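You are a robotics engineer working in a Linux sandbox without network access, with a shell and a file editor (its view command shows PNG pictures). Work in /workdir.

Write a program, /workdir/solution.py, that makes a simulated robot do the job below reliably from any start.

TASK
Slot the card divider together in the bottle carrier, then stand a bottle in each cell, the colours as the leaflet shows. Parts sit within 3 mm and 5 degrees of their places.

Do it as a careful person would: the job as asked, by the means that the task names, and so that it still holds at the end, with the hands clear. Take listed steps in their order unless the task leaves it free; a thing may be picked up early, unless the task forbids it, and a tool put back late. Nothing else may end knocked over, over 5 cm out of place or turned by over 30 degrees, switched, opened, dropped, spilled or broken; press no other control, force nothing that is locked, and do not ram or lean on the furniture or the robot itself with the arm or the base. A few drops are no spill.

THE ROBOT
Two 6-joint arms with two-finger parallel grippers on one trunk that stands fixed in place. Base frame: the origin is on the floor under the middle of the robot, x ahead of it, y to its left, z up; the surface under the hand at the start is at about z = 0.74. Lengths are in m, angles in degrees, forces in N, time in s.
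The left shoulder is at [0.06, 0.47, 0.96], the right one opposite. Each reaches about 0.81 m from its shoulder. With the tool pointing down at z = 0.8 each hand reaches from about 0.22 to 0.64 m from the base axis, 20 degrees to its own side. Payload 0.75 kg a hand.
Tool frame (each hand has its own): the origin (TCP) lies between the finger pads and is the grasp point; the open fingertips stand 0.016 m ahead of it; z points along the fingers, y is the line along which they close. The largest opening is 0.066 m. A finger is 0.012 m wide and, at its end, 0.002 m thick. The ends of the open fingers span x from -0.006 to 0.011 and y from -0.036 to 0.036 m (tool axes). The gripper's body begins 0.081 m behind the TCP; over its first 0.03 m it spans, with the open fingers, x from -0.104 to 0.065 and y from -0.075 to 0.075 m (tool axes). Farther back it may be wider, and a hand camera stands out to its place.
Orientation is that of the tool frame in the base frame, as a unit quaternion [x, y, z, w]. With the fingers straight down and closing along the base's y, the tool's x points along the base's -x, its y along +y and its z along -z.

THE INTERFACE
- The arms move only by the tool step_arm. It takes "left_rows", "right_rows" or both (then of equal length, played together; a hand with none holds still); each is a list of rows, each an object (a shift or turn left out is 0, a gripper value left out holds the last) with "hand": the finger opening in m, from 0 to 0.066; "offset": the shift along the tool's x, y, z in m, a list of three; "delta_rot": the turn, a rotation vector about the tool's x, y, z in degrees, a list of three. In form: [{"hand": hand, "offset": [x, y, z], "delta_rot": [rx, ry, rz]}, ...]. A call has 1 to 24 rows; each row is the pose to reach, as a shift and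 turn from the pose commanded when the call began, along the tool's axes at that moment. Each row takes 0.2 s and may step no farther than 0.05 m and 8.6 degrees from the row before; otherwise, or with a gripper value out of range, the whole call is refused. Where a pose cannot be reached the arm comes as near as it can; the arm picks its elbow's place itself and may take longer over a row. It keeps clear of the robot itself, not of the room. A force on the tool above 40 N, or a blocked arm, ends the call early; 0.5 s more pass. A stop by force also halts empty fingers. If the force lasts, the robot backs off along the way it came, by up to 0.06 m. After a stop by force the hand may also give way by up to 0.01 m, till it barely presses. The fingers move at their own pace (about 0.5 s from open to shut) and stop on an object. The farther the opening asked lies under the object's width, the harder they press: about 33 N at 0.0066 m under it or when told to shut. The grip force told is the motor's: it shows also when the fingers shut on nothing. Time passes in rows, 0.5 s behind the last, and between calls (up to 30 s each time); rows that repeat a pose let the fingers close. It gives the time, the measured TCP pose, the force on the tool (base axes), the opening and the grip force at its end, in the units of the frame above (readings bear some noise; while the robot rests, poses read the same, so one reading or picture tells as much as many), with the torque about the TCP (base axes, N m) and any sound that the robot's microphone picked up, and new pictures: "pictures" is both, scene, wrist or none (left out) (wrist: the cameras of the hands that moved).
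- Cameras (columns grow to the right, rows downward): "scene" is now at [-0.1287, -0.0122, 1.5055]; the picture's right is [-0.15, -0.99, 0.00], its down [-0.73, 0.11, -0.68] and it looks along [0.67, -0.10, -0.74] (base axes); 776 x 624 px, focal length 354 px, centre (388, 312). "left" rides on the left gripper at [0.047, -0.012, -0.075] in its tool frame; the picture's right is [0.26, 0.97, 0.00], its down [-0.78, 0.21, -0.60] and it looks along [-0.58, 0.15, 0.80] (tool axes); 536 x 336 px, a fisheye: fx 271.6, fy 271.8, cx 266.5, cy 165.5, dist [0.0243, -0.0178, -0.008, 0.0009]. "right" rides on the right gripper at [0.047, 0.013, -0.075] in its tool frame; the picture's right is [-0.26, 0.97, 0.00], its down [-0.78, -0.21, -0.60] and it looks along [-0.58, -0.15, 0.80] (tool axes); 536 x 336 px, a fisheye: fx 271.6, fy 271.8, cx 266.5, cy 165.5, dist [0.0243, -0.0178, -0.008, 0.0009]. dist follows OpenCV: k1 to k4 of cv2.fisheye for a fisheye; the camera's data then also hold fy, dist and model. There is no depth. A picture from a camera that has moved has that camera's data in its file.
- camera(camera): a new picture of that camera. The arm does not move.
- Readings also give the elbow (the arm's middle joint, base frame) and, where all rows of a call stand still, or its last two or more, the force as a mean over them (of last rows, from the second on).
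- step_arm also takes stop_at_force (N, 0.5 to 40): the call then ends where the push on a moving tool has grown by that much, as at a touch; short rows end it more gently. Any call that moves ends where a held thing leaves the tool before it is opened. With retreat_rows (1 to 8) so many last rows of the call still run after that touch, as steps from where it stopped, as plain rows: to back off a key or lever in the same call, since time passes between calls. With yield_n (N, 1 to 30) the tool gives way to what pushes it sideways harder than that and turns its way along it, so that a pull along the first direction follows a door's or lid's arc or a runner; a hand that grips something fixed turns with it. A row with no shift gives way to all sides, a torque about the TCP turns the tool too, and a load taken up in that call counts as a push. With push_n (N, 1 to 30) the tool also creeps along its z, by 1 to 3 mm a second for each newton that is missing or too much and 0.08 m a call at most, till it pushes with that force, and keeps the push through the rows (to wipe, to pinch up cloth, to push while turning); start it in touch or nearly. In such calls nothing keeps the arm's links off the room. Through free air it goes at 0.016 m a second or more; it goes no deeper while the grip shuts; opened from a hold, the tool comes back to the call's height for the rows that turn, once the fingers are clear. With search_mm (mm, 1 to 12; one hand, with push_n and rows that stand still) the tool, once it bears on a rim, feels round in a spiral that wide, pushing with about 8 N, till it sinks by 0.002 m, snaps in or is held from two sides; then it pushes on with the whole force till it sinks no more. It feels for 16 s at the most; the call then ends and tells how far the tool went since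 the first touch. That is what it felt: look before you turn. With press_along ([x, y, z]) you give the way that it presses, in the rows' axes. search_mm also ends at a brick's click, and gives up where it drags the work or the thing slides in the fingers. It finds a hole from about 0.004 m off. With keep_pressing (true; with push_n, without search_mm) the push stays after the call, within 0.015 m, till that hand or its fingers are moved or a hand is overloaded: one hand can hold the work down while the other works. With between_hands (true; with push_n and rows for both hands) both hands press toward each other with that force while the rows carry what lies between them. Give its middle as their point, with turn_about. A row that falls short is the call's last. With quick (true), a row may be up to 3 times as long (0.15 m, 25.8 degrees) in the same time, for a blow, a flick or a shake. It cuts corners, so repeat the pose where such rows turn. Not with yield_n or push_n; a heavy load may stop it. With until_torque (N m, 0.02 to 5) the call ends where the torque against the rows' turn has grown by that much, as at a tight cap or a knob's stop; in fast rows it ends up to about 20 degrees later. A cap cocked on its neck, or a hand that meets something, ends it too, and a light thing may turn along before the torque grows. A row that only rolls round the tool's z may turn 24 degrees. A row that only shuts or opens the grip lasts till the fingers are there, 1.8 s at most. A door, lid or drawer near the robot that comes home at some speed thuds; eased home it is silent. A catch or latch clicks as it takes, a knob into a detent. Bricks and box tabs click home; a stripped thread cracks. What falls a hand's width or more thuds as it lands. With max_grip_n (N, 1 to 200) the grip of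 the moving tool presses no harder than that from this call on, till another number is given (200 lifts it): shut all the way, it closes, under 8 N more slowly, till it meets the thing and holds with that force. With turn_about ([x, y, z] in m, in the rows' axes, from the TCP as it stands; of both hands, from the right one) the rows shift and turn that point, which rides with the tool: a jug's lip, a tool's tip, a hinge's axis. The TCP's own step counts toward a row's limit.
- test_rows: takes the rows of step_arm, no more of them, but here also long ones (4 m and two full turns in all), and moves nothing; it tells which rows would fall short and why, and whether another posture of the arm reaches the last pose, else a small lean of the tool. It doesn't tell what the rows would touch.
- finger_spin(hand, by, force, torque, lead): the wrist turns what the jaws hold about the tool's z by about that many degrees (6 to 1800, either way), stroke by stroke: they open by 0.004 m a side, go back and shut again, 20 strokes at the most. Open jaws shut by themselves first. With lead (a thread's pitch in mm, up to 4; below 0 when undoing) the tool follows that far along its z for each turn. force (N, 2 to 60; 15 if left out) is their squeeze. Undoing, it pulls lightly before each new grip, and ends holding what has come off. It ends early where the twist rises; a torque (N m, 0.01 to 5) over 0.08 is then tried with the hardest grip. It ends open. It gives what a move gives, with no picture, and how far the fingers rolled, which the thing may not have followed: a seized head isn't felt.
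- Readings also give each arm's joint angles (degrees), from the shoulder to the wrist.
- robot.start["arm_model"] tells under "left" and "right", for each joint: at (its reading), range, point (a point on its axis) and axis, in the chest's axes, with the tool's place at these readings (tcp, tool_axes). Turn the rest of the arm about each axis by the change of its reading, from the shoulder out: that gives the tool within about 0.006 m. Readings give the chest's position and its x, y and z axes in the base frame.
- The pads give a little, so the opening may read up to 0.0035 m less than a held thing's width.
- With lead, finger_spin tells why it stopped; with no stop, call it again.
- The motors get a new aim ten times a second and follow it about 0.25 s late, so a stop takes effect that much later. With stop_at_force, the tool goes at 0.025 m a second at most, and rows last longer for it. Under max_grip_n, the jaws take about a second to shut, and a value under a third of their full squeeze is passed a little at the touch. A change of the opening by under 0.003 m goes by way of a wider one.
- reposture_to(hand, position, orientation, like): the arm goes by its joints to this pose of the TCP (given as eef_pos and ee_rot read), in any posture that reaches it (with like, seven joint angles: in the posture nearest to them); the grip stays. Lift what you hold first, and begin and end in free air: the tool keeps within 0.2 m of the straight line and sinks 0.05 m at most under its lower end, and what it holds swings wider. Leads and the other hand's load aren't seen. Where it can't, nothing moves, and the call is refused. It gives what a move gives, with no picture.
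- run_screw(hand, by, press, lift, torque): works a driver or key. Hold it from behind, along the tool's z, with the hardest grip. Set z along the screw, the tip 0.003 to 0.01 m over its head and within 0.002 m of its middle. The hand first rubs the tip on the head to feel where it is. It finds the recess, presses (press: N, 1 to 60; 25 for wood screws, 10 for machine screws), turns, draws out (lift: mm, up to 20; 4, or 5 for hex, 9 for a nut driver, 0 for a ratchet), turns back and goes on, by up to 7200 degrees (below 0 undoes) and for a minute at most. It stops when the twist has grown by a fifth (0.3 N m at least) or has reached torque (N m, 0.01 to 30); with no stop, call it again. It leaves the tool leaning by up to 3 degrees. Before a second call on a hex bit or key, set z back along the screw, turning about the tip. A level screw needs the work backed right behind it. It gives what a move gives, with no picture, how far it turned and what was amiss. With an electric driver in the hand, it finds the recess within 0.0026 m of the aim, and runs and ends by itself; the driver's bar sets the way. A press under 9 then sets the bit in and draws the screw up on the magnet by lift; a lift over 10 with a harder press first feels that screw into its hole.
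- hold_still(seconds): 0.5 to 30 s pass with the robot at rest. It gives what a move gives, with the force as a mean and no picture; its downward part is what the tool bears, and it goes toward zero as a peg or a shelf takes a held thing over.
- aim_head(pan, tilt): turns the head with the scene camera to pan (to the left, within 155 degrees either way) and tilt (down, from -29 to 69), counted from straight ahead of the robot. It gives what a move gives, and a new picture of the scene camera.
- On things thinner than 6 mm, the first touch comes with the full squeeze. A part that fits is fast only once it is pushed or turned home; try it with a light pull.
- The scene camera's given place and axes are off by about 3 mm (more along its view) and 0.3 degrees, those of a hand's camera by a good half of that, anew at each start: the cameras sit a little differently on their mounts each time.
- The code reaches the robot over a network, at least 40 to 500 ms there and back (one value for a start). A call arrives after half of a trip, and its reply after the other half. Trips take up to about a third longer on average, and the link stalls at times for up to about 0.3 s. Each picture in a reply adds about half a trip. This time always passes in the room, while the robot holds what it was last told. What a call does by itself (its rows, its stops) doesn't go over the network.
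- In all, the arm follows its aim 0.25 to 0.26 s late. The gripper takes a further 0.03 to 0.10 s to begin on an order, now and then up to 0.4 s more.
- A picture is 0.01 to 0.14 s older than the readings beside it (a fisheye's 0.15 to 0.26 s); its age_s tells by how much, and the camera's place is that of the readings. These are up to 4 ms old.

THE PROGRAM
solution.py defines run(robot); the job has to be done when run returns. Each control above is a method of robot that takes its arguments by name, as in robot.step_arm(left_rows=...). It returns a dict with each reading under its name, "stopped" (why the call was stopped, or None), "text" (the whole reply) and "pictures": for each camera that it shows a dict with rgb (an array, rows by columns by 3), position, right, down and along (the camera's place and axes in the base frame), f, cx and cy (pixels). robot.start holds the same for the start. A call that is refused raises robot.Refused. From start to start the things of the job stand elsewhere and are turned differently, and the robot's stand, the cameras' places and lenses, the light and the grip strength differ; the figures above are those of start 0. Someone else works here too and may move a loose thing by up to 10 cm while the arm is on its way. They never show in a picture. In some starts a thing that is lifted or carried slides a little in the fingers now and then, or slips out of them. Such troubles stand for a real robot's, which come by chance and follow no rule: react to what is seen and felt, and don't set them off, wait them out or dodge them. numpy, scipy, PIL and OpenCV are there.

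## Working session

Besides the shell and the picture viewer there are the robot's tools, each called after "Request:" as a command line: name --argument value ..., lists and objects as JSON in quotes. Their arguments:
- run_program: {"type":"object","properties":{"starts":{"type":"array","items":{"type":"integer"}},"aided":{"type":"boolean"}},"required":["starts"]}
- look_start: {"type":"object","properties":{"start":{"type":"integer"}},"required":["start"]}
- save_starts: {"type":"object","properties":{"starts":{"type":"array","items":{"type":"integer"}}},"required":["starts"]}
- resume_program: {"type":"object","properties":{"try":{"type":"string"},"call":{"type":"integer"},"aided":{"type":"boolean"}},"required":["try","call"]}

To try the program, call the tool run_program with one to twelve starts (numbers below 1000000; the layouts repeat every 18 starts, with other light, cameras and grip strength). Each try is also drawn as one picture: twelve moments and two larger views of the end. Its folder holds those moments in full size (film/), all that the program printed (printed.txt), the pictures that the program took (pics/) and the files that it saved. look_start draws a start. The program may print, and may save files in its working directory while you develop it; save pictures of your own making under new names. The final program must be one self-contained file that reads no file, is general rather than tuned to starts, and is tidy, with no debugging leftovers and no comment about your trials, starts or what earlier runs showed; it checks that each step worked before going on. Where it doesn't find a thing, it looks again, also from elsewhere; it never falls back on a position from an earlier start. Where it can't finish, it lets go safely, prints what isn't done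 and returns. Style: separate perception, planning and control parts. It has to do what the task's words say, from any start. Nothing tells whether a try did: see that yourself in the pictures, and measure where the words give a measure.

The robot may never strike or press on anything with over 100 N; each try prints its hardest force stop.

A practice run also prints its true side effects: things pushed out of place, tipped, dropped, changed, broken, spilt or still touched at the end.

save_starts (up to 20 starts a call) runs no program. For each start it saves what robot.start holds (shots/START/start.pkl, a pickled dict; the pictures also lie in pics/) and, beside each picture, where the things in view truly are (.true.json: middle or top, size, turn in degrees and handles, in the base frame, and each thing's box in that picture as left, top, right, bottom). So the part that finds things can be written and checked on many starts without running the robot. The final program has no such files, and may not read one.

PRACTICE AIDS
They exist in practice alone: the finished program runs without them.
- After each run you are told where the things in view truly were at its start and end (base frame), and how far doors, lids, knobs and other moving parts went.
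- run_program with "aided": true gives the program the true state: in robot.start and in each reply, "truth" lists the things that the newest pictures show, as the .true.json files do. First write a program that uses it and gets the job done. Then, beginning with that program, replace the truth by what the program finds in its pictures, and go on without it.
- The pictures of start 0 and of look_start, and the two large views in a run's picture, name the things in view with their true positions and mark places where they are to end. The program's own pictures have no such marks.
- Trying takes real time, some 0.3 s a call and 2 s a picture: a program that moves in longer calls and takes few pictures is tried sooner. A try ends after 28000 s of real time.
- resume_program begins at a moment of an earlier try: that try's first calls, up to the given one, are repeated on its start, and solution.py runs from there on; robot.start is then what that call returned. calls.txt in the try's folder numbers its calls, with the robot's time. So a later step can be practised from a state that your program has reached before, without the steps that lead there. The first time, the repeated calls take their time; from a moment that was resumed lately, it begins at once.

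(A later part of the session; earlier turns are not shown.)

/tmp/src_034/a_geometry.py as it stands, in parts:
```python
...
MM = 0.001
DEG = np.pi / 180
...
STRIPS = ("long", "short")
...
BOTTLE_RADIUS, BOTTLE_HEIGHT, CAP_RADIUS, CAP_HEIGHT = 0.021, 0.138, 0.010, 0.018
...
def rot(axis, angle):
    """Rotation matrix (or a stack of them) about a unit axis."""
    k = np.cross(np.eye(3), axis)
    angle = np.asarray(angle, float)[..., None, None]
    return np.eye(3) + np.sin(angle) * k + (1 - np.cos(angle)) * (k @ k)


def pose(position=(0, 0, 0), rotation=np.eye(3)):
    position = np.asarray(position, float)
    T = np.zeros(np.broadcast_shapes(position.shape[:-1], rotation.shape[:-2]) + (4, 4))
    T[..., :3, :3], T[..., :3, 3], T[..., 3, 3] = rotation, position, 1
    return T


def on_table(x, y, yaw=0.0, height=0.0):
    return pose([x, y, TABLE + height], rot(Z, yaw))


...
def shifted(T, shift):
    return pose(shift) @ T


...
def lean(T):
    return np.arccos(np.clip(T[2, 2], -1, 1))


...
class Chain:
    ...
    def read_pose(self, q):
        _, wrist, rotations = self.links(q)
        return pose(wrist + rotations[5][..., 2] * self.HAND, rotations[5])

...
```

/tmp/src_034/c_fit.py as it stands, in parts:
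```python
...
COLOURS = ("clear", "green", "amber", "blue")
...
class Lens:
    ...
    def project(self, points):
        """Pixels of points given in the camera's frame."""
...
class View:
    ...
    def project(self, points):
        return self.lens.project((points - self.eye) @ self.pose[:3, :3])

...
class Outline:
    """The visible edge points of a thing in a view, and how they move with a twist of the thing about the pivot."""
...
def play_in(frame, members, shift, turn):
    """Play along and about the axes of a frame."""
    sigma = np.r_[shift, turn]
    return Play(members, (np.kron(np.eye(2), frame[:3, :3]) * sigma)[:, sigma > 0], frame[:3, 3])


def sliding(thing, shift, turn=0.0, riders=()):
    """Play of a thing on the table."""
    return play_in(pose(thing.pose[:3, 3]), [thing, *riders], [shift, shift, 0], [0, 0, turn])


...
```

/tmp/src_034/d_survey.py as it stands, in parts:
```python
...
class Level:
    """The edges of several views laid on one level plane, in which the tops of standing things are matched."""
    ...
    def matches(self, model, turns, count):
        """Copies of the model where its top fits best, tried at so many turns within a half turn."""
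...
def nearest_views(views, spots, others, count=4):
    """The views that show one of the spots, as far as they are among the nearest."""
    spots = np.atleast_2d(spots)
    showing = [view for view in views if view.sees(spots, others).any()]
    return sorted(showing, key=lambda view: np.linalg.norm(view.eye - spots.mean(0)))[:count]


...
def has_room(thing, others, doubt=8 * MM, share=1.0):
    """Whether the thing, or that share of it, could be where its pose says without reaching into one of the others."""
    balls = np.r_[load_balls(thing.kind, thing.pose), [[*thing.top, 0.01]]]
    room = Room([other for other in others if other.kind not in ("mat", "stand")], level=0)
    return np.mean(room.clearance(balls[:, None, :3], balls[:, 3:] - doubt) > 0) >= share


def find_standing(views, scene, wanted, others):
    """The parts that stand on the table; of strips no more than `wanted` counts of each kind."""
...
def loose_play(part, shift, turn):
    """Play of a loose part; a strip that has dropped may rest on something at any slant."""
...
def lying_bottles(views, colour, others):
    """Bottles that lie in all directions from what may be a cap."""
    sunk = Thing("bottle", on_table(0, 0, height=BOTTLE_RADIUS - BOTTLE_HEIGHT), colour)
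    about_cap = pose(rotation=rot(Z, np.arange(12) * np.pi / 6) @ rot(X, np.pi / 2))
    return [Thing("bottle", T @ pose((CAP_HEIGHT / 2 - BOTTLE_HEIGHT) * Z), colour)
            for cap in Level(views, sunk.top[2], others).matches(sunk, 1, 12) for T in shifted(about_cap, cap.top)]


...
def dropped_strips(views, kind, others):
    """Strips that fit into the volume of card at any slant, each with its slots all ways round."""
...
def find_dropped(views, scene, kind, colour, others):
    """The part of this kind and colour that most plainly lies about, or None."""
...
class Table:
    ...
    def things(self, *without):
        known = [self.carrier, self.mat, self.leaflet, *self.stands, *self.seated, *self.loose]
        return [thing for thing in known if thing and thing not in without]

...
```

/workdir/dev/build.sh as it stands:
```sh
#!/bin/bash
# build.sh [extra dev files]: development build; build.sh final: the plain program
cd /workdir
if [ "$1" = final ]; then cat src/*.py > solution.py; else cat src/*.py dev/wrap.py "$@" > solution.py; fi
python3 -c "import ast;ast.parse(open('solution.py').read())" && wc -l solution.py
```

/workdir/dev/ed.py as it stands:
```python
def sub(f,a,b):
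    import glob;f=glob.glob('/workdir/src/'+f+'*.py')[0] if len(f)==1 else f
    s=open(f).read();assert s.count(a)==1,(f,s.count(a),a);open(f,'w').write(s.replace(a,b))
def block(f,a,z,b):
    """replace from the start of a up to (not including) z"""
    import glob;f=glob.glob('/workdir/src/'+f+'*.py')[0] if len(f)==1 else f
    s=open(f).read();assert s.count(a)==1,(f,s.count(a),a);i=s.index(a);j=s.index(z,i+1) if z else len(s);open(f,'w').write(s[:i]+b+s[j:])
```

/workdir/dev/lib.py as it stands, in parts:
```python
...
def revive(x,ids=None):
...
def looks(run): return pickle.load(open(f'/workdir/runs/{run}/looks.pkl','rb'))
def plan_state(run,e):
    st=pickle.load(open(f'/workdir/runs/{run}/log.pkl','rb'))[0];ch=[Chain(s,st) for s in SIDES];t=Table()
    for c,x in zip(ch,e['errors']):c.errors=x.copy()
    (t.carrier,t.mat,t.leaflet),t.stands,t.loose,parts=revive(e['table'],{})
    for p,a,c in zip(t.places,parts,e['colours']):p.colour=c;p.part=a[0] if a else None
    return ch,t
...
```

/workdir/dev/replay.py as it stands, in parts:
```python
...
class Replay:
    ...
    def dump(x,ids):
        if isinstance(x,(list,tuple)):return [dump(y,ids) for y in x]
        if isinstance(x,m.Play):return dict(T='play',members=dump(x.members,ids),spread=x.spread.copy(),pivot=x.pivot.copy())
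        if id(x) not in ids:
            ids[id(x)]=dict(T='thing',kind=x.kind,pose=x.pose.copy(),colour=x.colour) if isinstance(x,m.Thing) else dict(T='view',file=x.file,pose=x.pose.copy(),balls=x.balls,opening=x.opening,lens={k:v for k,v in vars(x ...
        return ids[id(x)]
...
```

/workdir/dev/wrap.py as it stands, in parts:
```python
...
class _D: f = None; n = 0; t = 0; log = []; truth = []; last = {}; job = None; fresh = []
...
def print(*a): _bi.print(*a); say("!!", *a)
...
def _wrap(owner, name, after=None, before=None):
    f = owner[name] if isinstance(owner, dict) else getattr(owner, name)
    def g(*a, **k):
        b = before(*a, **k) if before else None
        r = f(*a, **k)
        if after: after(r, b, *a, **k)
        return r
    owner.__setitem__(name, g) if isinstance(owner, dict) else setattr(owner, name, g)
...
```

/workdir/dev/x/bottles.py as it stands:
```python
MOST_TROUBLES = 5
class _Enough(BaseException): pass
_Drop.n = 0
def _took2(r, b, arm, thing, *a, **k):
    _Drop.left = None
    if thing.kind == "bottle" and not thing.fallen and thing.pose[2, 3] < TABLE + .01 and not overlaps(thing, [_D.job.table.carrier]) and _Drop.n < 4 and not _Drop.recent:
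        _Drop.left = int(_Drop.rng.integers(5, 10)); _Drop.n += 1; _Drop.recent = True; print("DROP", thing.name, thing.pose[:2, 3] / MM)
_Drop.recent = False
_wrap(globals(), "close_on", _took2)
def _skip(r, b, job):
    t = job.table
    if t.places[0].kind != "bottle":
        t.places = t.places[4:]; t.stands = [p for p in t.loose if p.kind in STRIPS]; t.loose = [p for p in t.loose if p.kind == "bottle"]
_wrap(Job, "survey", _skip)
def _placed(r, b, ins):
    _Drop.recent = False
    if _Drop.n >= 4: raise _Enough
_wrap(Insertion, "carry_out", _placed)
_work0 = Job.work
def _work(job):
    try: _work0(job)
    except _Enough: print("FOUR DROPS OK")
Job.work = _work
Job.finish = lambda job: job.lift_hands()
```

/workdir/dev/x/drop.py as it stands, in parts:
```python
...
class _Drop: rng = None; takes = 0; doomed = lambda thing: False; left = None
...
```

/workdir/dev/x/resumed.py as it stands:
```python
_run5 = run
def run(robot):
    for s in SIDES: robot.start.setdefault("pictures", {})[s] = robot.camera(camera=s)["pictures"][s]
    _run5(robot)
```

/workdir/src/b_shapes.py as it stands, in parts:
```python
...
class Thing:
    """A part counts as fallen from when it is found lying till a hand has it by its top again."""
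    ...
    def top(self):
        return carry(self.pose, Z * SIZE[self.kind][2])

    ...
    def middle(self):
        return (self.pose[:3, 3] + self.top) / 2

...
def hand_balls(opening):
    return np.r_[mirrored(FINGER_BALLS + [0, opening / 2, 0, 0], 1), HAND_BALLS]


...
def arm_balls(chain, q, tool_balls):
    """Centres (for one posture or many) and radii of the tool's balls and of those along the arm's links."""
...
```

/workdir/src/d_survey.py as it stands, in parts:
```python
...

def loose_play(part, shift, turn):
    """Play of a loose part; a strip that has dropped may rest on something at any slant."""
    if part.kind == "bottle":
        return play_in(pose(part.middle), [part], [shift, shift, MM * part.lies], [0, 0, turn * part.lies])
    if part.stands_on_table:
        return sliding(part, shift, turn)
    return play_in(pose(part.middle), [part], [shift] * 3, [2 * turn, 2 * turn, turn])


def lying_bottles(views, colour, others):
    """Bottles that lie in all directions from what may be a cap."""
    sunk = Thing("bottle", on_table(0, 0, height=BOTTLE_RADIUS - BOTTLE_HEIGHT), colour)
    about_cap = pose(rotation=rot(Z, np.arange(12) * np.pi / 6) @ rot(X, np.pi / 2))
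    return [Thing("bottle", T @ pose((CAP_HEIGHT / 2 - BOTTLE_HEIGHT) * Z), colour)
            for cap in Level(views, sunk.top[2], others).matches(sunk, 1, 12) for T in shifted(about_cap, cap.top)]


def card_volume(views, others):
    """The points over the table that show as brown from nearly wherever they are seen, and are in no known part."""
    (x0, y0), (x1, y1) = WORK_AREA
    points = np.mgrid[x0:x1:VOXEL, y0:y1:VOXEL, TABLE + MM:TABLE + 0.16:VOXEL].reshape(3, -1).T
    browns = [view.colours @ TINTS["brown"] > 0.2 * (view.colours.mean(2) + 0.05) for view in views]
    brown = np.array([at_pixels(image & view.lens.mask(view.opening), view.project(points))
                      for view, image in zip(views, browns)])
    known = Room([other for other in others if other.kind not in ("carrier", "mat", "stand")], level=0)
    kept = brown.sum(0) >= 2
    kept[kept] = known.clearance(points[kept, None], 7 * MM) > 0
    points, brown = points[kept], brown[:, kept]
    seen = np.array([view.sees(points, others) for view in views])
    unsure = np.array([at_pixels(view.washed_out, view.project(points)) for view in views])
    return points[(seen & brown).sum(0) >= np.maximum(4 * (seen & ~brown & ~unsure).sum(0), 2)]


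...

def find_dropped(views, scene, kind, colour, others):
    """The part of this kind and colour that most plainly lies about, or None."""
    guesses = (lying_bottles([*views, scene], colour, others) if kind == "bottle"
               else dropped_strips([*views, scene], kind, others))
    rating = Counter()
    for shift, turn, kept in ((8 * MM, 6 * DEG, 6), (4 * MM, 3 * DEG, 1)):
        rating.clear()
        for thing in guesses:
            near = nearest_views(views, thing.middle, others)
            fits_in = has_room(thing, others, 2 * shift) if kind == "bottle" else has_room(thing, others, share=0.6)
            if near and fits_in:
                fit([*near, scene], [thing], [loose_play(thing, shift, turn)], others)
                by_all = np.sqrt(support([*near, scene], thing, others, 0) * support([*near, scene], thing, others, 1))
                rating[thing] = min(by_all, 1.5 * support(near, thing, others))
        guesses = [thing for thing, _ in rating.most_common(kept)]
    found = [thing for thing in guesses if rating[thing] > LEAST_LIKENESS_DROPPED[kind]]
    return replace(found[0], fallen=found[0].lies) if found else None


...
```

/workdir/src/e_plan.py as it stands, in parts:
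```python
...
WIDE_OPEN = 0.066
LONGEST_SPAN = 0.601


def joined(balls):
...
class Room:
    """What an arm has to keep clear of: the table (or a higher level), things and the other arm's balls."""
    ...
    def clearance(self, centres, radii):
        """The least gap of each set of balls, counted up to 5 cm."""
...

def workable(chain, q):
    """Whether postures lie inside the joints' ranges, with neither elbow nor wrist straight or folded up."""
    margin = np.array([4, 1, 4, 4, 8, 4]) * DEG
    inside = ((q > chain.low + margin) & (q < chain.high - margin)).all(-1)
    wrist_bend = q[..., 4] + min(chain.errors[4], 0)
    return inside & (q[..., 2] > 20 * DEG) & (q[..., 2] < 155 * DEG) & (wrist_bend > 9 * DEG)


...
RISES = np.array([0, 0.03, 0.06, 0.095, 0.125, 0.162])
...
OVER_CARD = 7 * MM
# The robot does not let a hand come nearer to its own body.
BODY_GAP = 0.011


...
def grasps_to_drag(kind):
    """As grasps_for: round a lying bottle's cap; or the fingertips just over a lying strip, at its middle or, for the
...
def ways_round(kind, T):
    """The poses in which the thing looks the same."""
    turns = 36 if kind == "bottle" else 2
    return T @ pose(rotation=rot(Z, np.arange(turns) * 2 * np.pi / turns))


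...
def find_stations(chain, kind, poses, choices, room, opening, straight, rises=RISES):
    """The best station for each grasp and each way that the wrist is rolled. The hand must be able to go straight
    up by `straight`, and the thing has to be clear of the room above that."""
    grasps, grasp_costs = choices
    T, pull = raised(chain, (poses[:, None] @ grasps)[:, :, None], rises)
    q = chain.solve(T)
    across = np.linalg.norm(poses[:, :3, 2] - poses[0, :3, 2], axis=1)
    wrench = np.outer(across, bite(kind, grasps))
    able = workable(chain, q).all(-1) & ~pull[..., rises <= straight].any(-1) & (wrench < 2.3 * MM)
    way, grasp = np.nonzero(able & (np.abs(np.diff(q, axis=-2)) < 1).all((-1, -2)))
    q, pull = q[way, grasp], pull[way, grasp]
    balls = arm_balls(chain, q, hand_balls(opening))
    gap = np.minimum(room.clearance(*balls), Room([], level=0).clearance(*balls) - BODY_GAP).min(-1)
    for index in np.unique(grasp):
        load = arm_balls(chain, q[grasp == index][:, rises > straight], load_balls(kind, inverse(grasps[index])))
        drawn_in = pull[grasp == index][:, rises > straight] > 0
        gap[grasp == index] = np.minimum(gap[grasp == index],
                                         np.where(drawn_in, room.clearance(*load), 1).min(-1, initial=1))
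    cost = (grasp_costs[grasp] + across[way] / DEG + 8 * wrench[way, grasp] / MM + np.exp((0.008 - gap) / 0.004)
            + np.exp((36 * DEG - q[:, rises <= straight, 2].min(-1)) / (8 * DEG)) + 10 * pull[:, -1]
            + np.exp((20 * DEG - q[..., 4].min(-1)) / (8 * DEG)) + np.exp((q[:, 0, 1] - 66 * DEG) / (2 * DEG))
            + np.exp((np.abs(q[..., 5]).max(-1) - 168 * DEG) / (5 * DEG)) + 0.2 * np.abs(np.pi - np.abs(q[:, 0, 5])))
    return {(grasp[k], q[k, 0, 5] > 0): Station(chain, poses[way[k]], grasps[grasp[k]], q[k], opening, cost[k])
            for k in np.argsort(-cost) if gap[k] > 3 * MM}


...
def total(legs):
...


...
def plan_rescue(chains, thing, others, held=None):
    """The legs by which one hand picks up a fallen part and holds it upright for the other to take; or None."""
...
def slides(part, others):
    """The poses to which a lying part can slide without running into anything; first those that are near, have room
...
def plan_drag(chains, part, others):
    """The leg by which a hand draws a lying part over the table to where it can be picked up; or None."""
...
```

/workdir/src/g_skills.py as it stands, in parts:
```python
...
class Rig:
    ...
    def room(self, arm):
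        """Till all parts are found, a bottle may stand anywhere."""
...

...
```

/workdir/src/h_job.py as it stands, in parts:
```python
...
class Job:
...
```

```bash
cd /workdir/dev && export OMP_NUM_THREADS=1; cat > db.py <<'E'
"""db.py [cases]: find_dropped on stored surveys, with the best ratings and their distance from the truth"""
from lib import *
import lib
from multiprocessing import Pool
cv2.setNumThreads(1)
CASES={'342':('037_start342',1,'amber'),'342b':('037_start342',3,'amber'),'343':('037_start343',-4,'green'),'343b':('037_start343',-2,'green'),'353':('037_start353',-4,'green'),'353b':('037_start353',-2,'green'),
'344c':('037_start344',-1,'clear'),'348c':('037_start348',-1,'clear'),'348b':('037_start348',-1,'blue'),'344b':('037_start344',-1,'blue'),'351g':('037_start351',-1,'green'),'none1':('037_start342',3,'clear'),'none2':('037_start353',-2,'clear'),'none3':('037_start344',0,'amber')}
def load(name):
    run,k,col=CASES[name];e=[e for e in looks(run) if e['what']=='parts'][k]
    views,others,scene=revive(e['args']);f=f'/tmp/st_{run}_{k}.pkl'
    try:st=pickle.load(open(f,'rb'))
    except OSError:st=[(t.kind,t.pose,t.colour) for t in find_standing(views,scene,Counter(bottle=8,long=k==0,short=3*(k==0)),others)];pickle.dump(st,open(f,'wb'))
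    tr=np.array([x['centre'] for x in e['truth'][-120:] if x['tilt']>10 and 'bottle' in x['name']] or [[0,0,0]])
    return views,scene,others+[Thing(*s) for s in st],col,tr
def one(name):
    views,scene,others,col,tr=load(name);log=[]
    class C(Counter):
        def most_common(s,n=None):
            r=Counter.most_common(s);d=[np.linalg.norm(tr-t.middle,axis=1).min()/MM for t,_ in r]
            good=[(i,x) for i,x in enumerate(r) if d[i]<12][:1];bad=[(i,x) for i,x in enumerate(r) if d[i]>=12][:1]
            log.append(f'n{len(r)} '+' '.join('%s#%d %.2f d%.0f lean%.0f'%(w,i,x[1],d[i],lean(x[0].pose)/DEG) for w,l in(('T',good),('F',bad)) for i,x in l));return r[:n]
    lib.Counter=C;t=time.time();r=find_dropped(views,scene,'bottle',col,others);lib.Counter=Counter
    return f'{name:6s} v{len(views)} {time.time()-t:.0f}s {"FOUND" if r else "-":5s} '+' | '.join(log)
if __name__=='__main__':
    with Pool(2) as p:
        for r in p.imap(one,sys.argv[1:] or CASES):print(r,flush=True)
E
python3 db.py; python3 - <<'E'
from db import *
tiles=[]
for n in ('342','343','353','348b'):
    views,scene,others,col,tr=load(n);m={'342':(.702,-.168,.801),'343':(.205,-.501,.761),'353':(.229,-.3,.798),'348b':(.191,.093,.759)}[n];row=[]
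    near=nearest_views(views,np.array(m),others);print(n,len(near))
    for v in ([scene]+sorted(views,key=lambda v:np.linalg.norm(v.eye-m)))[:5]:
        im=cv2.copyMakeBorder(cv2.imread(v.file),400,400,400,400,0);x,y=np.clip(v.project(np.array([m]))[0],-300,800).astype(int)+400;h=45 if v is scene else 80
        c=im[max(y-h,0):y+h,max(x-h,0):x+h];row.append(cv2.resize(c,(200,200)) if c.size else np.zeros((200,200,3),np.uint8))
    tiles.append(np.hstack(row))
cv2.imwrite('m037.png',np.vstack(tiles))
E
```

```text
342    v7 9s -     n103 F#0 0.22 d410 lean90 | n1 F#0 0.18 d427 lean90
342b   v21 18s -     n108 F#0 0.13 d575 lean90 | n5 F#0 0.13 d575 lean90
343    v21 17s -     n94 T#2 0.26 d7 lean90 F#0 0.42 d39 lean90 | n5 F#0 0.39 d38 lean90
343b   v14 15s -     n101 T#0 0.32 d8 lean90 F#1 0.10 d91 lean90 | n5 F#0 0.12 d25 lean90
353    v21 20s -     n116 F#0 0.14 d106 lean90 | n2 F#0 0.04 d710 lean90
353b   v14 18s -     n115 F#0 0.22 d63 lean90 | n4 F#0 0.22 d62 lean90
344c   v7 9s FOUND n83 T#0 0.66 d8 lean90 F#1 0.41 d13 lean90 | n2 T#0 0.68 d8 lean90 F#1 0.36 d243 lean90
348c   v14 10s FOUND n84 T#0 0.76 d5 lean90 F#2 0.33 d69 lean90 | n6 T#0 0.76 d5 lean90 F#2 0.34 d68 lean90
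348b   v14 9s FOUND n71 T#0 0.74 d6 lean90 F#3 0.21 d486 lean90 | n6 T#0 0.74 d6 lean90 F#2 0.42 d12 lean90
344b   v7 9s FOUND n87 T#0 0.84 d11 lean90 F#2 0.45 d32 lean90 | n6 T#0 0.83 d10 lean90 F#2 0.46 d32 lean90
351g   v14 14s FOUND n107 T#0 0.90 d3 lean90 F#5 0.34 d41 lean90 | n6 T#0 0.91 d3 lean90 F#5 0.35 d39 lean90
none1  v21 11s -     n91 F#0 0.63 d73 lean90 | n5 F#0 0.35 d405 lean90
none2  v14 10s FOUND n85 F#0 0.71 d543 lean90 | n5 F#0 0.67 d543 lean90
none3  v17 13s -     n94 F#0 0.20 d1028 lean90 | n0 
342 2
343 4
353 4
348b 1
```

View /workdir/dev/m037.png

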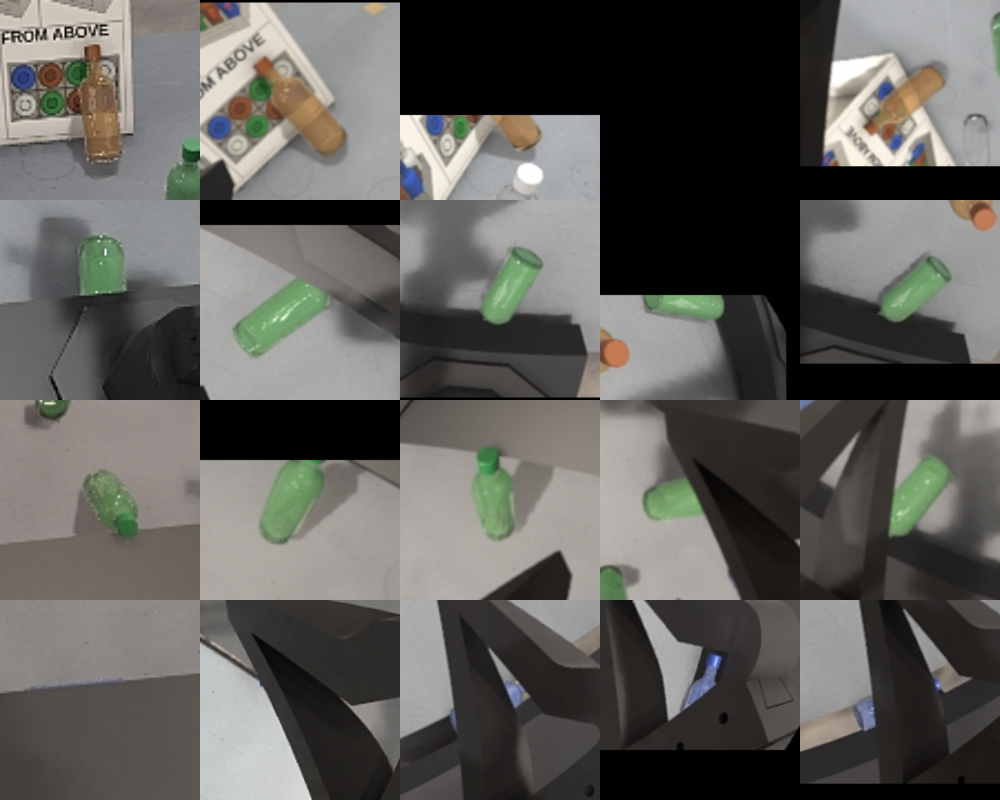

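```bash
cd /workdir/dev && export OMP_NUM_THREADS=1; sed -n 47,60p lib.py | cut -c1-200; sed -n 5,22p ../src/c_fit.py; sed -n '/^def support/,/^def /p' ../src/c_fit.py; python3 - <<'E'
from db import *
for run in ('037_start344','037_start348','037_start351'):
    es=[e for e in looks(run) if e['what']=='plan']
    for e in es:
        r=plan_state(run,e);ch,t=r[:2]
        ly=[p for p in t.loose if p.lies and p.pose[2,3]<.8 and (p.middle[0]>.68 or p.middle[0]<.2)]
        if ly:
            p=ly[0];p.fallen=True;l=plan_drag(ch,p,t.things(p))
            print(run,e['n'],p.middle/MM,p.pose[:3,2],total(plan_rescue(ch,p,t.things(p))),l and l.cost,[len(find_stations(c,'bottle',ways_round('bottle',p.pose),grasps_to_drag('bottle'),Room(t.things(p)),.029,RISES[1])) for c in ch],len(slides(p,t.things(p))));break
views,scene,others,col,tr=load('none2');r=find_dropped(views,scene,'bottle',col,others);print(r.middle,r.top,[(t.name,t.pose[:2,3]) for t in others if t.colour=='clear'],len(nearest_views(views,r.middle,others)))
E
```

```text
def plan_state(run,e):
    st=pickle.load(open(f'/workdir/runs/{run}/log.pkl','rb'))[0];ch=[Chain(s,st) for s in SIDES];t=Table()
    for c,x in zip(ch,e['errors']):c.errors=x.copy()
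    (t.carrier,t.mat,t.leaflet),t.stands,t.loose,parts=revive(e['table'],{})
    for p,a,c in zip(t.places,parts,e['colours']):p.colour=c;p.part=a[0] if a else None
    return ch,t
def last_survey(run):
    run,n=(run+':99999').split(':')[:2];e=[e for e in looks(run) if e['what']=='parts' and e['n']<=int(n)][-1]
    views,others,scene=revive(e['args']);log=pickle.load(open(f'/workdir/runs/{run}/log.pkl','rb'))[1][:e['n']];truth={}
    k=max(i for i,c in enumerate(log) if c[0]=='aim_head')
    for t in [t for c in log[k:] if isinstance(c[2],dict) for t in c[2].get('truth') or []]:
        if t['name'] in KIND and 'carr' not in t['name']:
            truth={k:v for k,v in truth.items() if v['name']!=t['name'] or np.linalg.norm(np.subtract(k,t['centre']))>.015};truth[tuple(t['centre'])]=t
    return views,others,scene,list(truth.values())
# ======================================================================================================================

COLOURS = ("clear", "green", "amber", "blue")
# Colour weights under which the inside of an outline reads higher than its outside.
TINTS = {"bright": (0.25, 0.25, 0.25), "dark": (-0.25, -0.25, -0.25), "brown": (0.8, 0.0, -0.8),
         "green": (-0.6, 1.0, -0.4), "amber": (0.9, -0.5, -0.4), "blue": (-0.5, -0.4, 0.9),
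         "green cap": (-2.0, 1.8, 0.2), "amber cap": (1.8, -3.0, 1.2), "blue cap": (-0.7, -0.9, 1.6)}
# Clear glass has no tint, but its edges show as dark lines, and it greys what is behind it.
CHANNELS = [*TINTS, "dark line", "clear"]
CONTRAST = 0.07
EDGE_NOISE = 1.5
LEAST_SUPPORT = 0.5
WORK_AREA = np.array([[0.16, -0.72], [0.84, 0.6]])
# The leaflet leans back, and its view of the filled carrier from above is at its lower right.
LEAFLET_LEAN, PLAN_MIDDLE, PLAN_PITCH = 30 * DEG, np.array([0.128, 0, 0.065]), 0.033
# Two convex pieces that cover one shut finger, in the tool frame.
FINGER_HULLS = [np.array(corners) * MM for corners in (
    [[-4, 1, 18], [6, 0, 18], [-18, 4, -42], [18, 4, -50], [-22, 30, -46], [22, 26, -46]],
def support(views, thing, others=(), patch=None):
    """The share of the thing's visible outline that lies on edges; little that is visible counts against it."""
    outlines = [Outline(view, thing, others, thing.top) for view in views]
    hits = np.concatenate([outline.hits()[(outline.patch == patch) | (patch is None)] for outline in outlines])
    return hits.sum() / (len(hits) + 2)


def is_there(views, thing, others):
037_start344 315 [696.45 -74.34 762.59] [ 0.61 -0.79  0.  ] inf None [0, 0] 29
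037_start348 312 [193.32  98.12 761.07] [ 0.01 -1.    0.  ] inf None [0, 0] 52
037_start351 196 [ 809.46 -336.54  761.45] [-0.89  0.46  0.  ] inf 7.011365400603779 [0, 6] 52
[ 0.77 -0.28  0.76] [ 0.71 -0.31  0.76] [('clear bottle', array([ 0.62, -0.11])), ('clear bottle', array([ 0.54, -0.37]))] 1
```

```bash
cd /workdir && export OMP_NUM_THREADS=1; (python3 dev/replay.py runs/037_start350 runs/037_start352 runs/037_start349 runs/037_start346 runs/037_start345 > /tmp/rp1.out 2>&1 &) ; cd dev && PYTHONPATH=.:$PYTHONPATH python3 - <<'E'
from ed import *
block('d','def loose_play','def card_volume','''def loose_play(part, shift, turn):
    """Play of a loose part; one that has dropped may rest on something at any slant."""
    if part.kind == "bottle" and abs(np.sin(2 * lean(part.pose))) < 0.1:
        return play_in(pose(part.middle), [part], [shift, shift, MM * part.lies], [0, 0, turn * part.lies])
    if part.stands_on_table:
        return sliding(part, shift, turn)
    return play_in(pose(part.middle), [part], [shift] * 3, [2 * turn, 2 * turn, turn])


def dropped_bottles(views, colour, others):
    """Bottles that lie, or lean with their foot on the table, in all directions from what may be a cap."""
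    bottles, cap_middle = [], BOTTLE_HEIGHT - CAP_HEIGHT / 2
    for tilt, count in [(90, 12), *((tilt, 2) for tilt in range(28, 80, 10))]:
        height = cap_middle * np.cos(tilt * DEG) + BOTTLE_RADIUS * np.sin(tilt * DEG)
        sunk = Thing("bottle", on_table(0, 0, height=height - BOTTLE_HEIGHT), colour)
        about_cap = pose(rotation=rot(Z, np.arange(12) * np.pi / 6) @ rot(X, tilt * DEG)) @ pose(-cap_middle * Z)
        bottles += [Thing("bottle", T, colour) for cap in Level(views, sunk.top[2], others).matches(sunk, 1, count)
                    for T in shifted(about_cap, cap.top)]
    return bottles


''')
sub('d','(lying_bottles([','(dropped_bottles([')
E
python3 db.py 342 342b 353 353b 344c 348c 344b none1 none2 none3
```

```text
342    v7 20s FOUND n148 T#0 0.83 d5 lean47 F#3 0.22 d410 lean90 | n1 T#0 0.73 d5 lean47
342b   v21 43s FOUND n146 T#0 0.83 d5 lean47 F#7 0.13 d575 lean90 | n3 T#0 0.78 d5 lean47
353    v21 47s FOUND n170 T#0 0.87 d6 lean47 F#8 0.33 d61 lean40 | n6 T#0 0.82 d5 lean47
353b   v14 42s FOUND n169 T#0 0.92 d10 lean46 F#4 0.85 d14 lean44 | n6 T#0 0.92 d7 lean47 F#1 0.92 d12 lean45
344c   v7 20s FOUND n121 T#0 0.66 d8 lean90 F#1 0.41 d13 lean90 | n2 T#0 0.68 d8 lean90 F#1 0.34 d162 lean80
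348c   v14 33s FOUND n143 T#0 0.76 d5 lean90 F#1 0.74 d487 lean19 | n6 T#0 0.76 d5 lean90 F#1 0.75 d487 lean19
344b   v7 26s FOUND n147 T#0 0.84 d11 lean90 F#3 0.45 d32 lean90 | n6 T#0 0.85 d10 lean90 F#3 0.43 d32 lean90
none1  v21 37s FOUND n140 T#9 0.33 d5 lean44 F#0 0.63 d73 lean90 | n4 F#0 0.54 d95 lean70
none2  v14 30s FOUND n143 F#0 0.71 d543 lean90 | n4 F#0 0.67 d543 lean90
none3  v17 25s -     n131 F#0 0.30 d1116 lean60 | n0 
```

```bash
cd /workdir/dev && export OMP_NUM_THREADS=1; PYTHONPATH=.:$PYTHONPATH python3 - <<'E'
from ed import *
block('d','def loose_play','def card_volume','''def loose_play(part, shift, turn):
    """Play of a loose part; one that has dropped may rest on something at any slant."""
    if part.kind == "bottle" and abs(np.sin(2 * lean(part.pose))) < 0.2:
        return play_in(pose(part.middle), [part], [shift, shift, MM * part.lies], [0, 0, turn * part.lies])
    if part.kind == "bottle":
        return play_in(pose(part.pose[:3, 3]), [part], [shift, shift, 2 * MM], [turn] * 3)
    if part.stands_on_table:
        return sliding(part, shift, turn)
    return play_in(pose(part.middle), [part], [shift] * 3, [2 * turn, 2 * turn, turn])


def tilted_bottles(views, colour, others, tilt, caps):
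    """Bottles with their foot on the table and this tilt, in all directions from so many likely caps."""
    cap_middle = BOTTLE_HEIGHT - CAP_HEIGHT / 2
    height = cap_middle * np.cos(tilt) + BOTTLE_RADIUS * np.sin(tilt)
    sunk = Thing("bottle", on_table(0, 0, height=height - BOTTLE_HEIGHT), colour)
    about_cap = pose(rotation=rot(Z, np.arange(12) * np.pi / 6) @ rot(X, tilt)) @ pose(-cap_middle * Z)
    return [Thing("bottle", T, colour)
            for cap in Level(views, sunk.top[2], others).matches(sunk, 1, caps) for T in shifted(about_cap, cap.top)]


''')
block('d','def find_dropped','    for shift, turn, kept in ((8 * MM','''def plainest(views, scene, guesses, others):
    """Of guesses at a dropped part, the one that the views bear out best, fitted; or None."""
    rating = Counter()
''')
sub('d','''            fits_in = has_room(thing, others, 2 * shift) if kind == "bottle" else has_room(thing, others, share=0.6)
            if near and fits_in:
''','''            doubt, share = (2 * shift, 1.0) if thing.kind == "bottle" else (8 * MM, 0.6)
            if near and has_room(thing, others, doubt, share):
''')
sub('d','''LEAST_LIKENESS_DROPPED[kind]]
    return replace(found[0], fallen=found[0].lies) if found else None
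''','''LEAST_LIKENESS_DROPPED[thing.kind]]
    return replace(found[0], fallen=found[0].lies) if found else None


def find_dropped(views, scene, kind, colour, others):
    """A part of this kind and colour that lies about or leans on something, or None."""
    if kind in STRIPS:
        return plainest(views, scene, dropped_strips([*views, scene], kind, others), others)
    lying = plainest(views, scene, tilted_bottles([*views, scene], colour, others, np.pi / 2, 12), others)
    if lying:
        return lying
    tilted = [bottle for tilt in np.arange(28, 80, 10) * DEG
              for bottle in tilted_bottles([*views, scene], colour, others, tilt, 3)]
    return plainest(views, scene, [bottle for bottle in tilted if not has_room(bottle, others, -0.015)], others)
''')
E
sed -n '/^class Outline/,/^def /p' ../src/c_fit.py | head -40; sleep 200; cat /tmp/rp1.out;  python3 db.py 342 342b 353 353b none1
```

```text
class Outline:
    """The visible edge points of a thing in a view, and how they move with a twist of the thing about the pivot."""

    SPACING = 4.0

    def __init__(self, view, thing, others, pivot):
        self.view, self.thing = view, thing
        eye = carry(inverse(thing.pose), view.eye)
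        parts = []
        for patch, (corners, tint, (low, high)) in enumerate(patches(thing)):
            points, tangents = contour(corners, eye, self.SPACING / view.lens.focal[0])
            labels = np.tile([min(patch, 1), CHANNELS.index(tint)], (len(points), 1))
            part = np.c_[carry(thing.pose, points), tangents @ thing.pose[:3, :3].T, labels]
            parts.append(part[(points[:, 2] > low) & (points[:, 2] < high)])
        # From above, a bottle hides its own foot, and glare may make its cap paler than its glass.
        from_above = thing.kind == "bottle" and unit(eye)[2] > 0.95
        table = np.concatenate(parts[:-1] if from_above else parts)
        table = table[view.sees(table[:, :3], [other for other in others if other is not thing])]
        table = table[~(at_pixels(view.glare, view.project(table[:, :3])) & (table[:, 7] <= CHANNELS.index("dark")))]
        points, tangents = table[:, :3], table[:, 3:6]
        self.patch, self.tint = table[:, 6:].T.astype(int)
        self.either_way = (self.patch == 0) & from_above & (thing.colour != "clear")
        self.pixels = view.project(points)
        slope = np.stack([view.project(points + 1e-5 * axis) - self.pixels for axis in (X, Y, Z)], -1) / 1e-5
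        self.normals = unit(np.einsum("nij,nj->ni", slope, tangents))[:, ::-1] * [1, -1]
        self.motion = np.concatenate([slope, np.cross((points - pivot)[:, None], slope)], -1)

    def edges(self, reach):
        """For each point the offset along its normal to the best edge within reach, and that edge's strength."""
        steps = np.arange(-2 * reach - 3, 2 * reach + 4) / 2
        pixels = self.pixels[:, None] + steps[:, None] * self.normals[:, None]
        where = [np.broadcast_to(self.tint[:, None], pixels.shape[:2]), pixels[..., 1], pixels[..., 0]]
        profile = map_coordinates(self.view.channels, where, order=1, mode="nearest")
        drop = (profile[:, :-4] - profile[:, 4:]) / CONTRAST
        before, here, after, steps = drop[:, :-2], drop[:, 1:-1], drop[:, 2:], steps[3:-3]
        strength = np.where((here >= before) & (here > after), np.maximum(here, 0), 0)
        best = (np.arange(len(drop)), (np.tanh(strength / 2) / (1 + (steps / reach) ** 2)).argmax(1))
        between = (before - after)[best] / np.minimum((before - 2 * here + after)[best], -1e-6) / 4
        return steps[best[1]] + np.clip(between, -0.5, 0.5), np.clip(1.5 * strength[best] - 0.5, 0, 1)

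342    v7 30s FOUND n103 F#0 0.22 d410 lean90 | n1 F#0 0.18 d427 lean90 | n63 T#0 0.79 d5 lean45 F#5 0.27 d39 lean79 | n5 T#0 0.82 d5 lean46 F#4 0.32 d41 lean80
342b   v21 58s FOUND n108 F#0 0.13 d575 lean90 | n5 F#0 0.13 d575 lean90 | n64 T#0 0.82 d5 lean47 F#7 0.28 d38 lean76 | n3 T#0 0.82 d5 lean47
353    v21 50s FOUND n116 F#0 0.14 d106 lean90 | n2 F#0 0.04 d710 lean90 | n75 T#0 0.80 d5 lean47 F#3 0.30 d14 lean38 | n4 T#0 0.81 d5 lean47 F#3 0.09 d12 lean39
353b   v14 40s FOUND n115 F#0 0.22 d63 lean90 | n4 F#0 0.22 d62 lean90 | n64 T#0 0.91 d10 lean47 F#2 0.54 d13 lean40 | n5 T#0 0.92 d10 lean46 F#2 0.57 d21 lean42
none1  v21 31s FOUND n91 F#0 0.63 d73 lean90 | n5 F#0 0.35 d405 lean90 | n60 T#11 0.21 d5 lean49 F#0 0.64 d95 lean69 | n4 F#0 0.64 d95 lean69
```

```bash
cd /workdir/dev && export OMP_NUM_THREADS=1; PYTHONPATH=.:$PYTHONPATH python3 - <<'E'
from ed import *
sub('d','''    if lying:
        return lying
''','''    # Clear glass is too faint to be told from what it may lean on.
    if lying or colour == "clear":
        return lying
''')
E
while pgrep -f replay.py >/dev/null; do sleep 3; done; cat /tmp/rp1.out; cat > db2.py <<'E'
from db import *
import db
C={}
for s,ks in (('350',(-1,1,2)),('352',(-1,1,2)),('349',(-1,1,3)),('346',(-1,1)),('345',(-1,2)),('344',(-1,1)),('348',(-1,1)),('351',(1,3)),('353',(-2,-3,1)),('343',(-2,)),('342',(1,))):
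    for k in ks:C[f'{s}_{k}']=('037_start'+s,k,'clear')
db.CASES.update(C)
def one(name):
    views,scene,others,col,tr=load(name);log=[]
    class K(Counter):
        def most_common(s,n=None):
            r=Counter.most_common(s)
            if n==1:
                shown=[]
                for t,x in r:
                    if x<.42 or any(np.linalg.norm(t.middle-m)<.03 for m in shown):continue
                    shown.append(t.middle);near=nearest_views(views,t.middle,others);d=np.linalg.norm(tr-t.middle,axis=1).min()/MM
                    log.append('%s %.2f near%d pts%s %s'%('TF'[int(d>12)],x,len(near),[len(Outline(v,t,others,t.top).patch) for v in [*near,scene]],t.middle[:2]))
            return r[:n]
    lib.Counter=K;find_dropped(views,scene,'bottle',col,others);lib.Counter=Counter
    return f'{name:7s} v{len(views)} '+' | '.join(log)
with Pool(2) as p:
    for r in p.imap(one,C):print(r,flush=True)
E
timeout 400 python3 db2.py
```

```text
runs/037_start350 107 []
runs/037_start352 117 []
runs/037_start349 130 []
runs/037_start346 114 []
runs/037_start345 107 []
350_-1  v7 T 0.64 near3 pts[24, 36, 18, 26] [ 0.43 -0.27] | F 0.52 near1 pts[14, 1] [ 0.79 -0.35] | F 0.44 near1 pts[18, 18] [ 0.85 -0.75]
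350_1   v7 F 0.43 near1 pts[37, 20] [0.73 0.09]
350_2   v7 
352_-1  v7 
352_1   v7 
352_2   v7 F 0.50 near1 pts[14, 2] [ 0.81 -0.21]
349_-1  v7 
349_1   v7 F 0.66 near1 pts[12, 2] [ 0.81 -0.23]
349_3   v7 
346_-1  v7 F 0.56 near1 pts[24, 4] [ 0.77 -0.25] | F 0.43 near1 pts[43, 7] [ 0.78 -0.28]
346_1   v24 F 0.43 near3 pts[9, 8, 16, 0] [0.86 0.05]
345_-1  v7 T 0.69 near4 pts[48, 44, 35, 27, 28] [ 0.37 -0.27]
345_2   v7 
344_-1  v7 T 0.68 near4 pts[52, 28, 26, 19, 30] [ 0.41 -0.44]
344_1   v7 
348_-1  v14 T 0.76 near4 pts[49, 39, 48, 34, 24] [ 0.4  -0.39] | T 0.63 near4 pts[26, 30, 36, 29, 28] [ 0.35 -0.23]
348_1   v7 
351_1   v7 
351_3   v7 
353_-2  v14 F 0.67 near1 pts[26, 6] [ 0.77 -0.28]
353_-3  v7 
353_1   v7 
343_-2  v14 F 0.49 near1 pts[22, 4] [ 0.76 -0.11]
342_1   v7 F 0.44 near1 pts[36, 22] [ 0.87 -0.55]
```

```bash
cd /workdir/dev && PYTHONPATH=.:$PYTHONPATH python3 - <<'E'
from ed import *
sub('d','''            if near and has_room(thing, others, doubt, share):
''','''            if len(near) >= (2 if thing.colour == "clear" else 1) and has_room(thing, others, doubt, share):
''')
sub('e','''    balls = arm_balls(chain, q, hand_balls(opening))
    gap = np.minimum(room.clearance(*balls), Room([], level=0).clearance(*balls) - BODY_GAP).min(-1)
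''','''    hand = hand_balls(opening)
    gap = np.minimum(room.clearance(*arm_balls(chain, q, hand)), body_clearance(chain, q, hand)).min(-1)
''')
sub('e','''# The robot does not let a hand come nearer to its own body.
BODY_GAP = 0.011
''','')
sub('e','''LONGEST_SPAN = 0.601
''','''LONGEST_SPAN = 0.601
BODY_GAP = 0.011
''')
sub('e','''def workable(chain, q):''','''def body_clearance(chain, q, hand):
    """The hand's gap to the robot's body, beyond that which the robot, going by its readings, insists on."""
    T = chain.read_pose(q)
    centres = T[..., None, :3, 3] + hand[:, :3] @ np.swapaxes(T[..., :3, :3], -1, -2)
    return Room([], level=0).clearance(centres, hand[:, 3]) - BODY_GAP


def workable(chain, q):''')
E
cd ..; echo '_Drop.n = 4; MOST_TROUBLES = 3' > dev/x/nodrop.py; dev/build.sh dev/x/drop.py dev/x/bottles.py dev/x/nodrop.py dev/x/resumed.py; for s in 342 353; do grep -n "dev drop" runs/037_start$s/trace.txt | tail -1; grep -E "aim_head" runs/037_start$s/calls.txt | head -4 | tr '\n' ';'; echo; done
```

```text
2538 solution.py
62:[70 145s] !! Trouble: the right arm stopped: dev drop.
5 11.8 s aim_head;76 160.3 s aim_head;152 343.9 s aim_head;227 525.9 s aim_head;
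142:[157 339s] !! Trouble: the right arm stopped: dev drop.
5 12.5 s aim_head;77 173.9 s aim_head;164 353.7 s aim_head;243 570.0 s aim_head;
```

Request:
resume_program --try "037_start342" --call 76 --aided true

```text
start 342: the program ran to its end; ended at 1140 s after 341 calls; force stops 0; side effects: none; picture: runs/038_start342/film.png
truly, at the start (base frame, m): long divider strip middle [0.59, 0.28, 0.781], turned -90.0 degrees; short divider strip middle [0.45, 0.2, 0.781], turned 0.0 degrees; short divider strip middle [0.45, 0.27, 0.781], turned 0.0 degrees; short divider strip middle [0.45, 0.34, 0.781], turned 0.0 degrees; miniature bottle middle [0.623, -0.017, 0.809], turned 0.0 degrees; miniature bottle middle [0.443, -0.308, 0.809], turned -84.0 degrees; miniature bottle middle [0.475, -0.397, 0.809], turned -82.0 degrees; miniature bottle middle [0.536, -0.238, 0.809], turned -70.0 degrees; miniature bottle middle [0.635, -0.168, 0.809], turned 117.0 degrees; miniature bottle middle [0.262, -0.214, 0.809], turned 23.0 degrees; miniature bottle middle [0.356, -0.423, 0.809], turned -129.0 degrees; miniature bottle middle [0.293, -0.337, 0.809], turned 124.0 degrees; bottle carrier middle [0.465, 0.0, 0.769], turned -90.0 degrees
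truly, at the end (base frame, m): long divider strip middle [0.59, 0.28, 0.781], turned -90.0 degrees; short divider strip middle [0.45, 0.2, 0.781], turned 0.0 degrees; short divider strip middle [0.45, 0.27, 0.781], turned 0.0 degrees; short divider strip middle [0.45, 0.34, 0.781], turned 0.0 degrees; miniature bottle middle [0.623, -0.017, 0.809], turned 0.0 degrees; miniature bottle middle [0.443, -0.308, 0.809], turned -84.0 degrees; miniature bottle middle [0.475, -0.397, 0.809], turned -82.0 degrees; miniature bottle middle [0.536, -0.238, 0.809], turned -70.0 degrees; miniature bottle middle [0.702, -0.168, 0.801], turned 108.0 degrees; miniature bottle middle [0.262, -0.214, 0.809], turned 23.0 degrees; miniature bottle middle [0.356, -0.423, 0.809], turned -129.0 degrees; miniature bottle middle [0.293, -0.337, 0.809], turned 124.0 degrees; leaflet middle [0.798, -0.004, 0.873], turned -89.0 degrees; bottle carrier middle [0.465, 0.0, 0.769], turned -90.0 degrees
Trouble: no part found for the front cell 3, front cell 4.
Trouble: no part found for the front cell 3, front cell 4.
Trouble: no part found for the front cell 3, front cell 4.
Trouble: no part found for the front cell 3, front cell 4.
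```

Request:
resume_program --try "037_start353" --call 164 --aided true

```text
start 353: the program ran to its end; ended at 1402 s after 345 calls; force stops 0; side effects: mini green is still touched; picture: runs/039_start353/film.png
truly, at the start (base frame, m): long divider strip middle [0.59, 0.23, 0.781], turned -90.0 degrees; short divider strip middle [0.45, 0.15, 0.781], turned 0.0 degrees; short divider strip middle [0.45, 0.22, 0.781], turned 0.0 degrees; short divider strip middle [0.45, 0.29, 0.781], turned 0.0 degrees; miniature bottle middle [0.625, -0.108, 0.809], turned 23.0 degrees; miniature bottle middle [0.538, -0.373, 0.809], turned 23.0 degrees; miniature bottle middle [0.292, -0.325, 0.809], turned 51.0 degrees; miniature bottle middle [0.402, -0.296, 0.809], turned -82.0 degrees; miniature bottle middle [0.628, -0.335, 0.809], turned -32.0 degrees; miniature bottle middle [0.476, -0.507, 0.809], turned 175.0 degrees; miniature bottle middle [0.294, -0.13, 0.809], turned -30.0 degrees; miniature bottle middle [0.28, -0.023, 0.809], turned -99.0 degrees; bottle carrier middle [0.465, -0.05, 0.769], turned -90.0 degrees
truly, at the end (base frame, m): long divider strip middle [0.59, 0.23, 0.781], turned -90.0 degrees; short divider strip middle [0.45, 0.15, 0.781], turned 0.0 degrees; short divider strip middle [0.45, 0.22, 0.781], turned 0.0 degrees; short divider strip middle [0.45, 0.29, 0.781], turned 0.0 degrees; miniature bottle middle [0.625, -0.108, 0.809], turned 23.0 degrees; miniature bottle middle [0.538, -0.373, 0.809], turned 23.0 degrees; miniature bottle middle [0.229, -0.301, 0.798], turned 61.0 degrees; miniature bottle middle [0.402, -0.297, 0.809], turned -82.0 degrees; miniature bottle middle [0.49, -0.025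, 0.815], turned 76.0 degrees; miniature bottle middle [0.476, -0.507, 0.809], turned 175.0 degrees; miniature bottle middle [0.294, -0.13, 0.809], turned -30.0 degrees; miniature bottle middle [0.28, -0.023, 0.809], turned -99.0 degrees; leaflet middle [0.79, -0.107, 0.873], turned -86.0 degrees; bottle carrier middle [0.465, -0.05, 0.769], turned -90.0 degrees; notebook middle [0.78, 0.5, 0.746], turned -98.0 degrees
Trouble: no part found for the front cell 3, front cell 4.
Trouble: no part found for the front cell 3.
Trouble: no part found for the front cell 3.
Trouble: no part found for the front cell 3.
```

```bash
cd /workdir; for r in 038_start342 039_start353; do echo == $r; grep -E "LEAFLET|END" runs/$r/trace.txt | cut -c1-110 | head -4; grep -A14 PARTS runs/$r/trace.txt | grep -E "PARTS|  (blue|amber|green|clear) bottle" | sed -n '17,26p' | cut -c1-100; done
```

```text
== 038_start342
[59 277s] LEAFLET None
[83 331s] LEAFLET None
[108 388s] LEAFLET ['clear', 'green', 'amber', 'amber', 'blue', 'amber', 'green', 'amber']
[339 1140s] END cpu 995.006495548
[161 548s]     amber bottle [ 259.9 -210.4] err[-0.1 -0.5 -0.5] lean 0.0/0
[161 548s]     green bottle [ 534.6 -234.1] err[ 0.6 -0.2 -0.5] lean 0.0/0
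[161 548s]     green bottle [ 473.  -393.6] err[ 0.  -0.7 -0.5] lean 0.0/0
[161 548s]     clear bottle [620.8 -12. ] err[-0.2  0.9 -0.5] lean 0.0/0
[185 624s] PARTS 3.3s 21
[185 624s]     blue bottle [ 290.5 -333.3] err[-0.4 -0.4 -0.5] lean 0.0/0
[185 624s]     amber bottle [ 259.9 -210.4] err[-0.  -0.5 -0.5] lean 0.0/0
[185 624s]     green bottle [ 534.6 -234.1] err[ 0.7 -0.1 -0.5] lean 0.0/0
[185 624s]     green bottle [ 473.  -393.6] err[ 0.1 -0.7 -0.5] lean 0.0/0
[185 624s]     clear bottle [620.8 -12. ] err[-0.1  1.  -0.5] lean 0.0/0
== 039_start353
[60 471s] LEAFLET ['clear', 'green', 'amber', 'blue', 'blue', 'amber', 'green', 'clear']
[343 1402s] END cpu 877.041478911
[107 615s]     clear bottle [ 622.1 -110. ] err[-0.3  0.1 -0.5] lean 0.0/0
[107 615s]     clear bottle [ 537.  -374.5] err[ 1.6  0.7 -0.5] lean 0.0/0
[138 709s] PARTS 1.7s 7
[138 709s]     blue bottle [ 291.7 -131.7] err[ 0.3  0.1 -0.5] lean 0.0/0
[138 709s]     amber bottle [ 475.3 -509.1] err[ 1.9 -0.4 -0.5] lean 0.0/0
[138 709s]     green bottle [ 400.4 -299.3] err[ 1.  -0.6 -0.5] lean 0.0/0
[138 709s]     clear bottle [ 622.1 -110. ] err[-0.3 -0.3 -0.5] lean 0.0/0
[138 709s]     clear bottle [ 537.  -374.5] err[ 1.6  0.2 -0.5] lean 0.0/0
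[138 709s]     blue bottle [277.1 -25.9] err[-0.3 -1.1 -0.5] lean 0.0/0
[162 788s] PARTS 2.4s 14
```

```bash
cd /workdir; cat > dev/x/nodrop.py <<'E'
_Drop.n = 4; MOST_TROUBLES = 1
_fc2 = Job.find_carrier
def _find2(job):
    _fc2(job); t = job.table
    if t.places[0].kind != "bottle":
        t.places = t.places[4:]; job.surveys = 1
        for c, col in zip(t.cells, COLOURS + COLOURS[::-1]): c.colour = col
        x, y = t.carrier.pose[:2, 3]
        t.stands = [Thing("long", on_table(x + .125, y + .28, -np.pi / 2))] + [Thing("short", on_table(x - .015, y + d)) for d in (.2, .27, .34)]
Job.find_carrier = _find2
def _limit(*a, **k):
    if _D.n > 150: print("LIMIT"); raise _Enough
_wrap(Rig, "look", None, _limit)
E
dev/build.sh dev/x/drop.py dev/x/bottles.py dev/x/nodrop.py dev/x/resumed.py; cd dev; OMP_NUM_THREADS=1 timeout 200 python3 - <<'E'
from db import *
def f(n):
    views,scene,others,col,tr=load(n);run=CASES[n][0]
    ch,t=plan_state(run,[e for e in looks(run) if e['what']=='plan'][-1])
    p=find_dropped(views,scene,'bottle',col,others);l=plan_drag(ch,p,others)
    return n,p.middle,p.fallen,total(plan_rescue(ch,p,others)),l and l.cost
with Pool(2) as p: print(p.map(f,('342','353b')))
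E
```

```text
2550 solution.py
[('342', array([ 0.7 , -0.16,  0.8 ]), np.True_, np.float64(8.810700758957434), None), ('353b', array([ 0.22, -0.31,  0.8 ]), np.True_, np.float64(6.7589901637943495), np.float64(5.998607483682346))]
```

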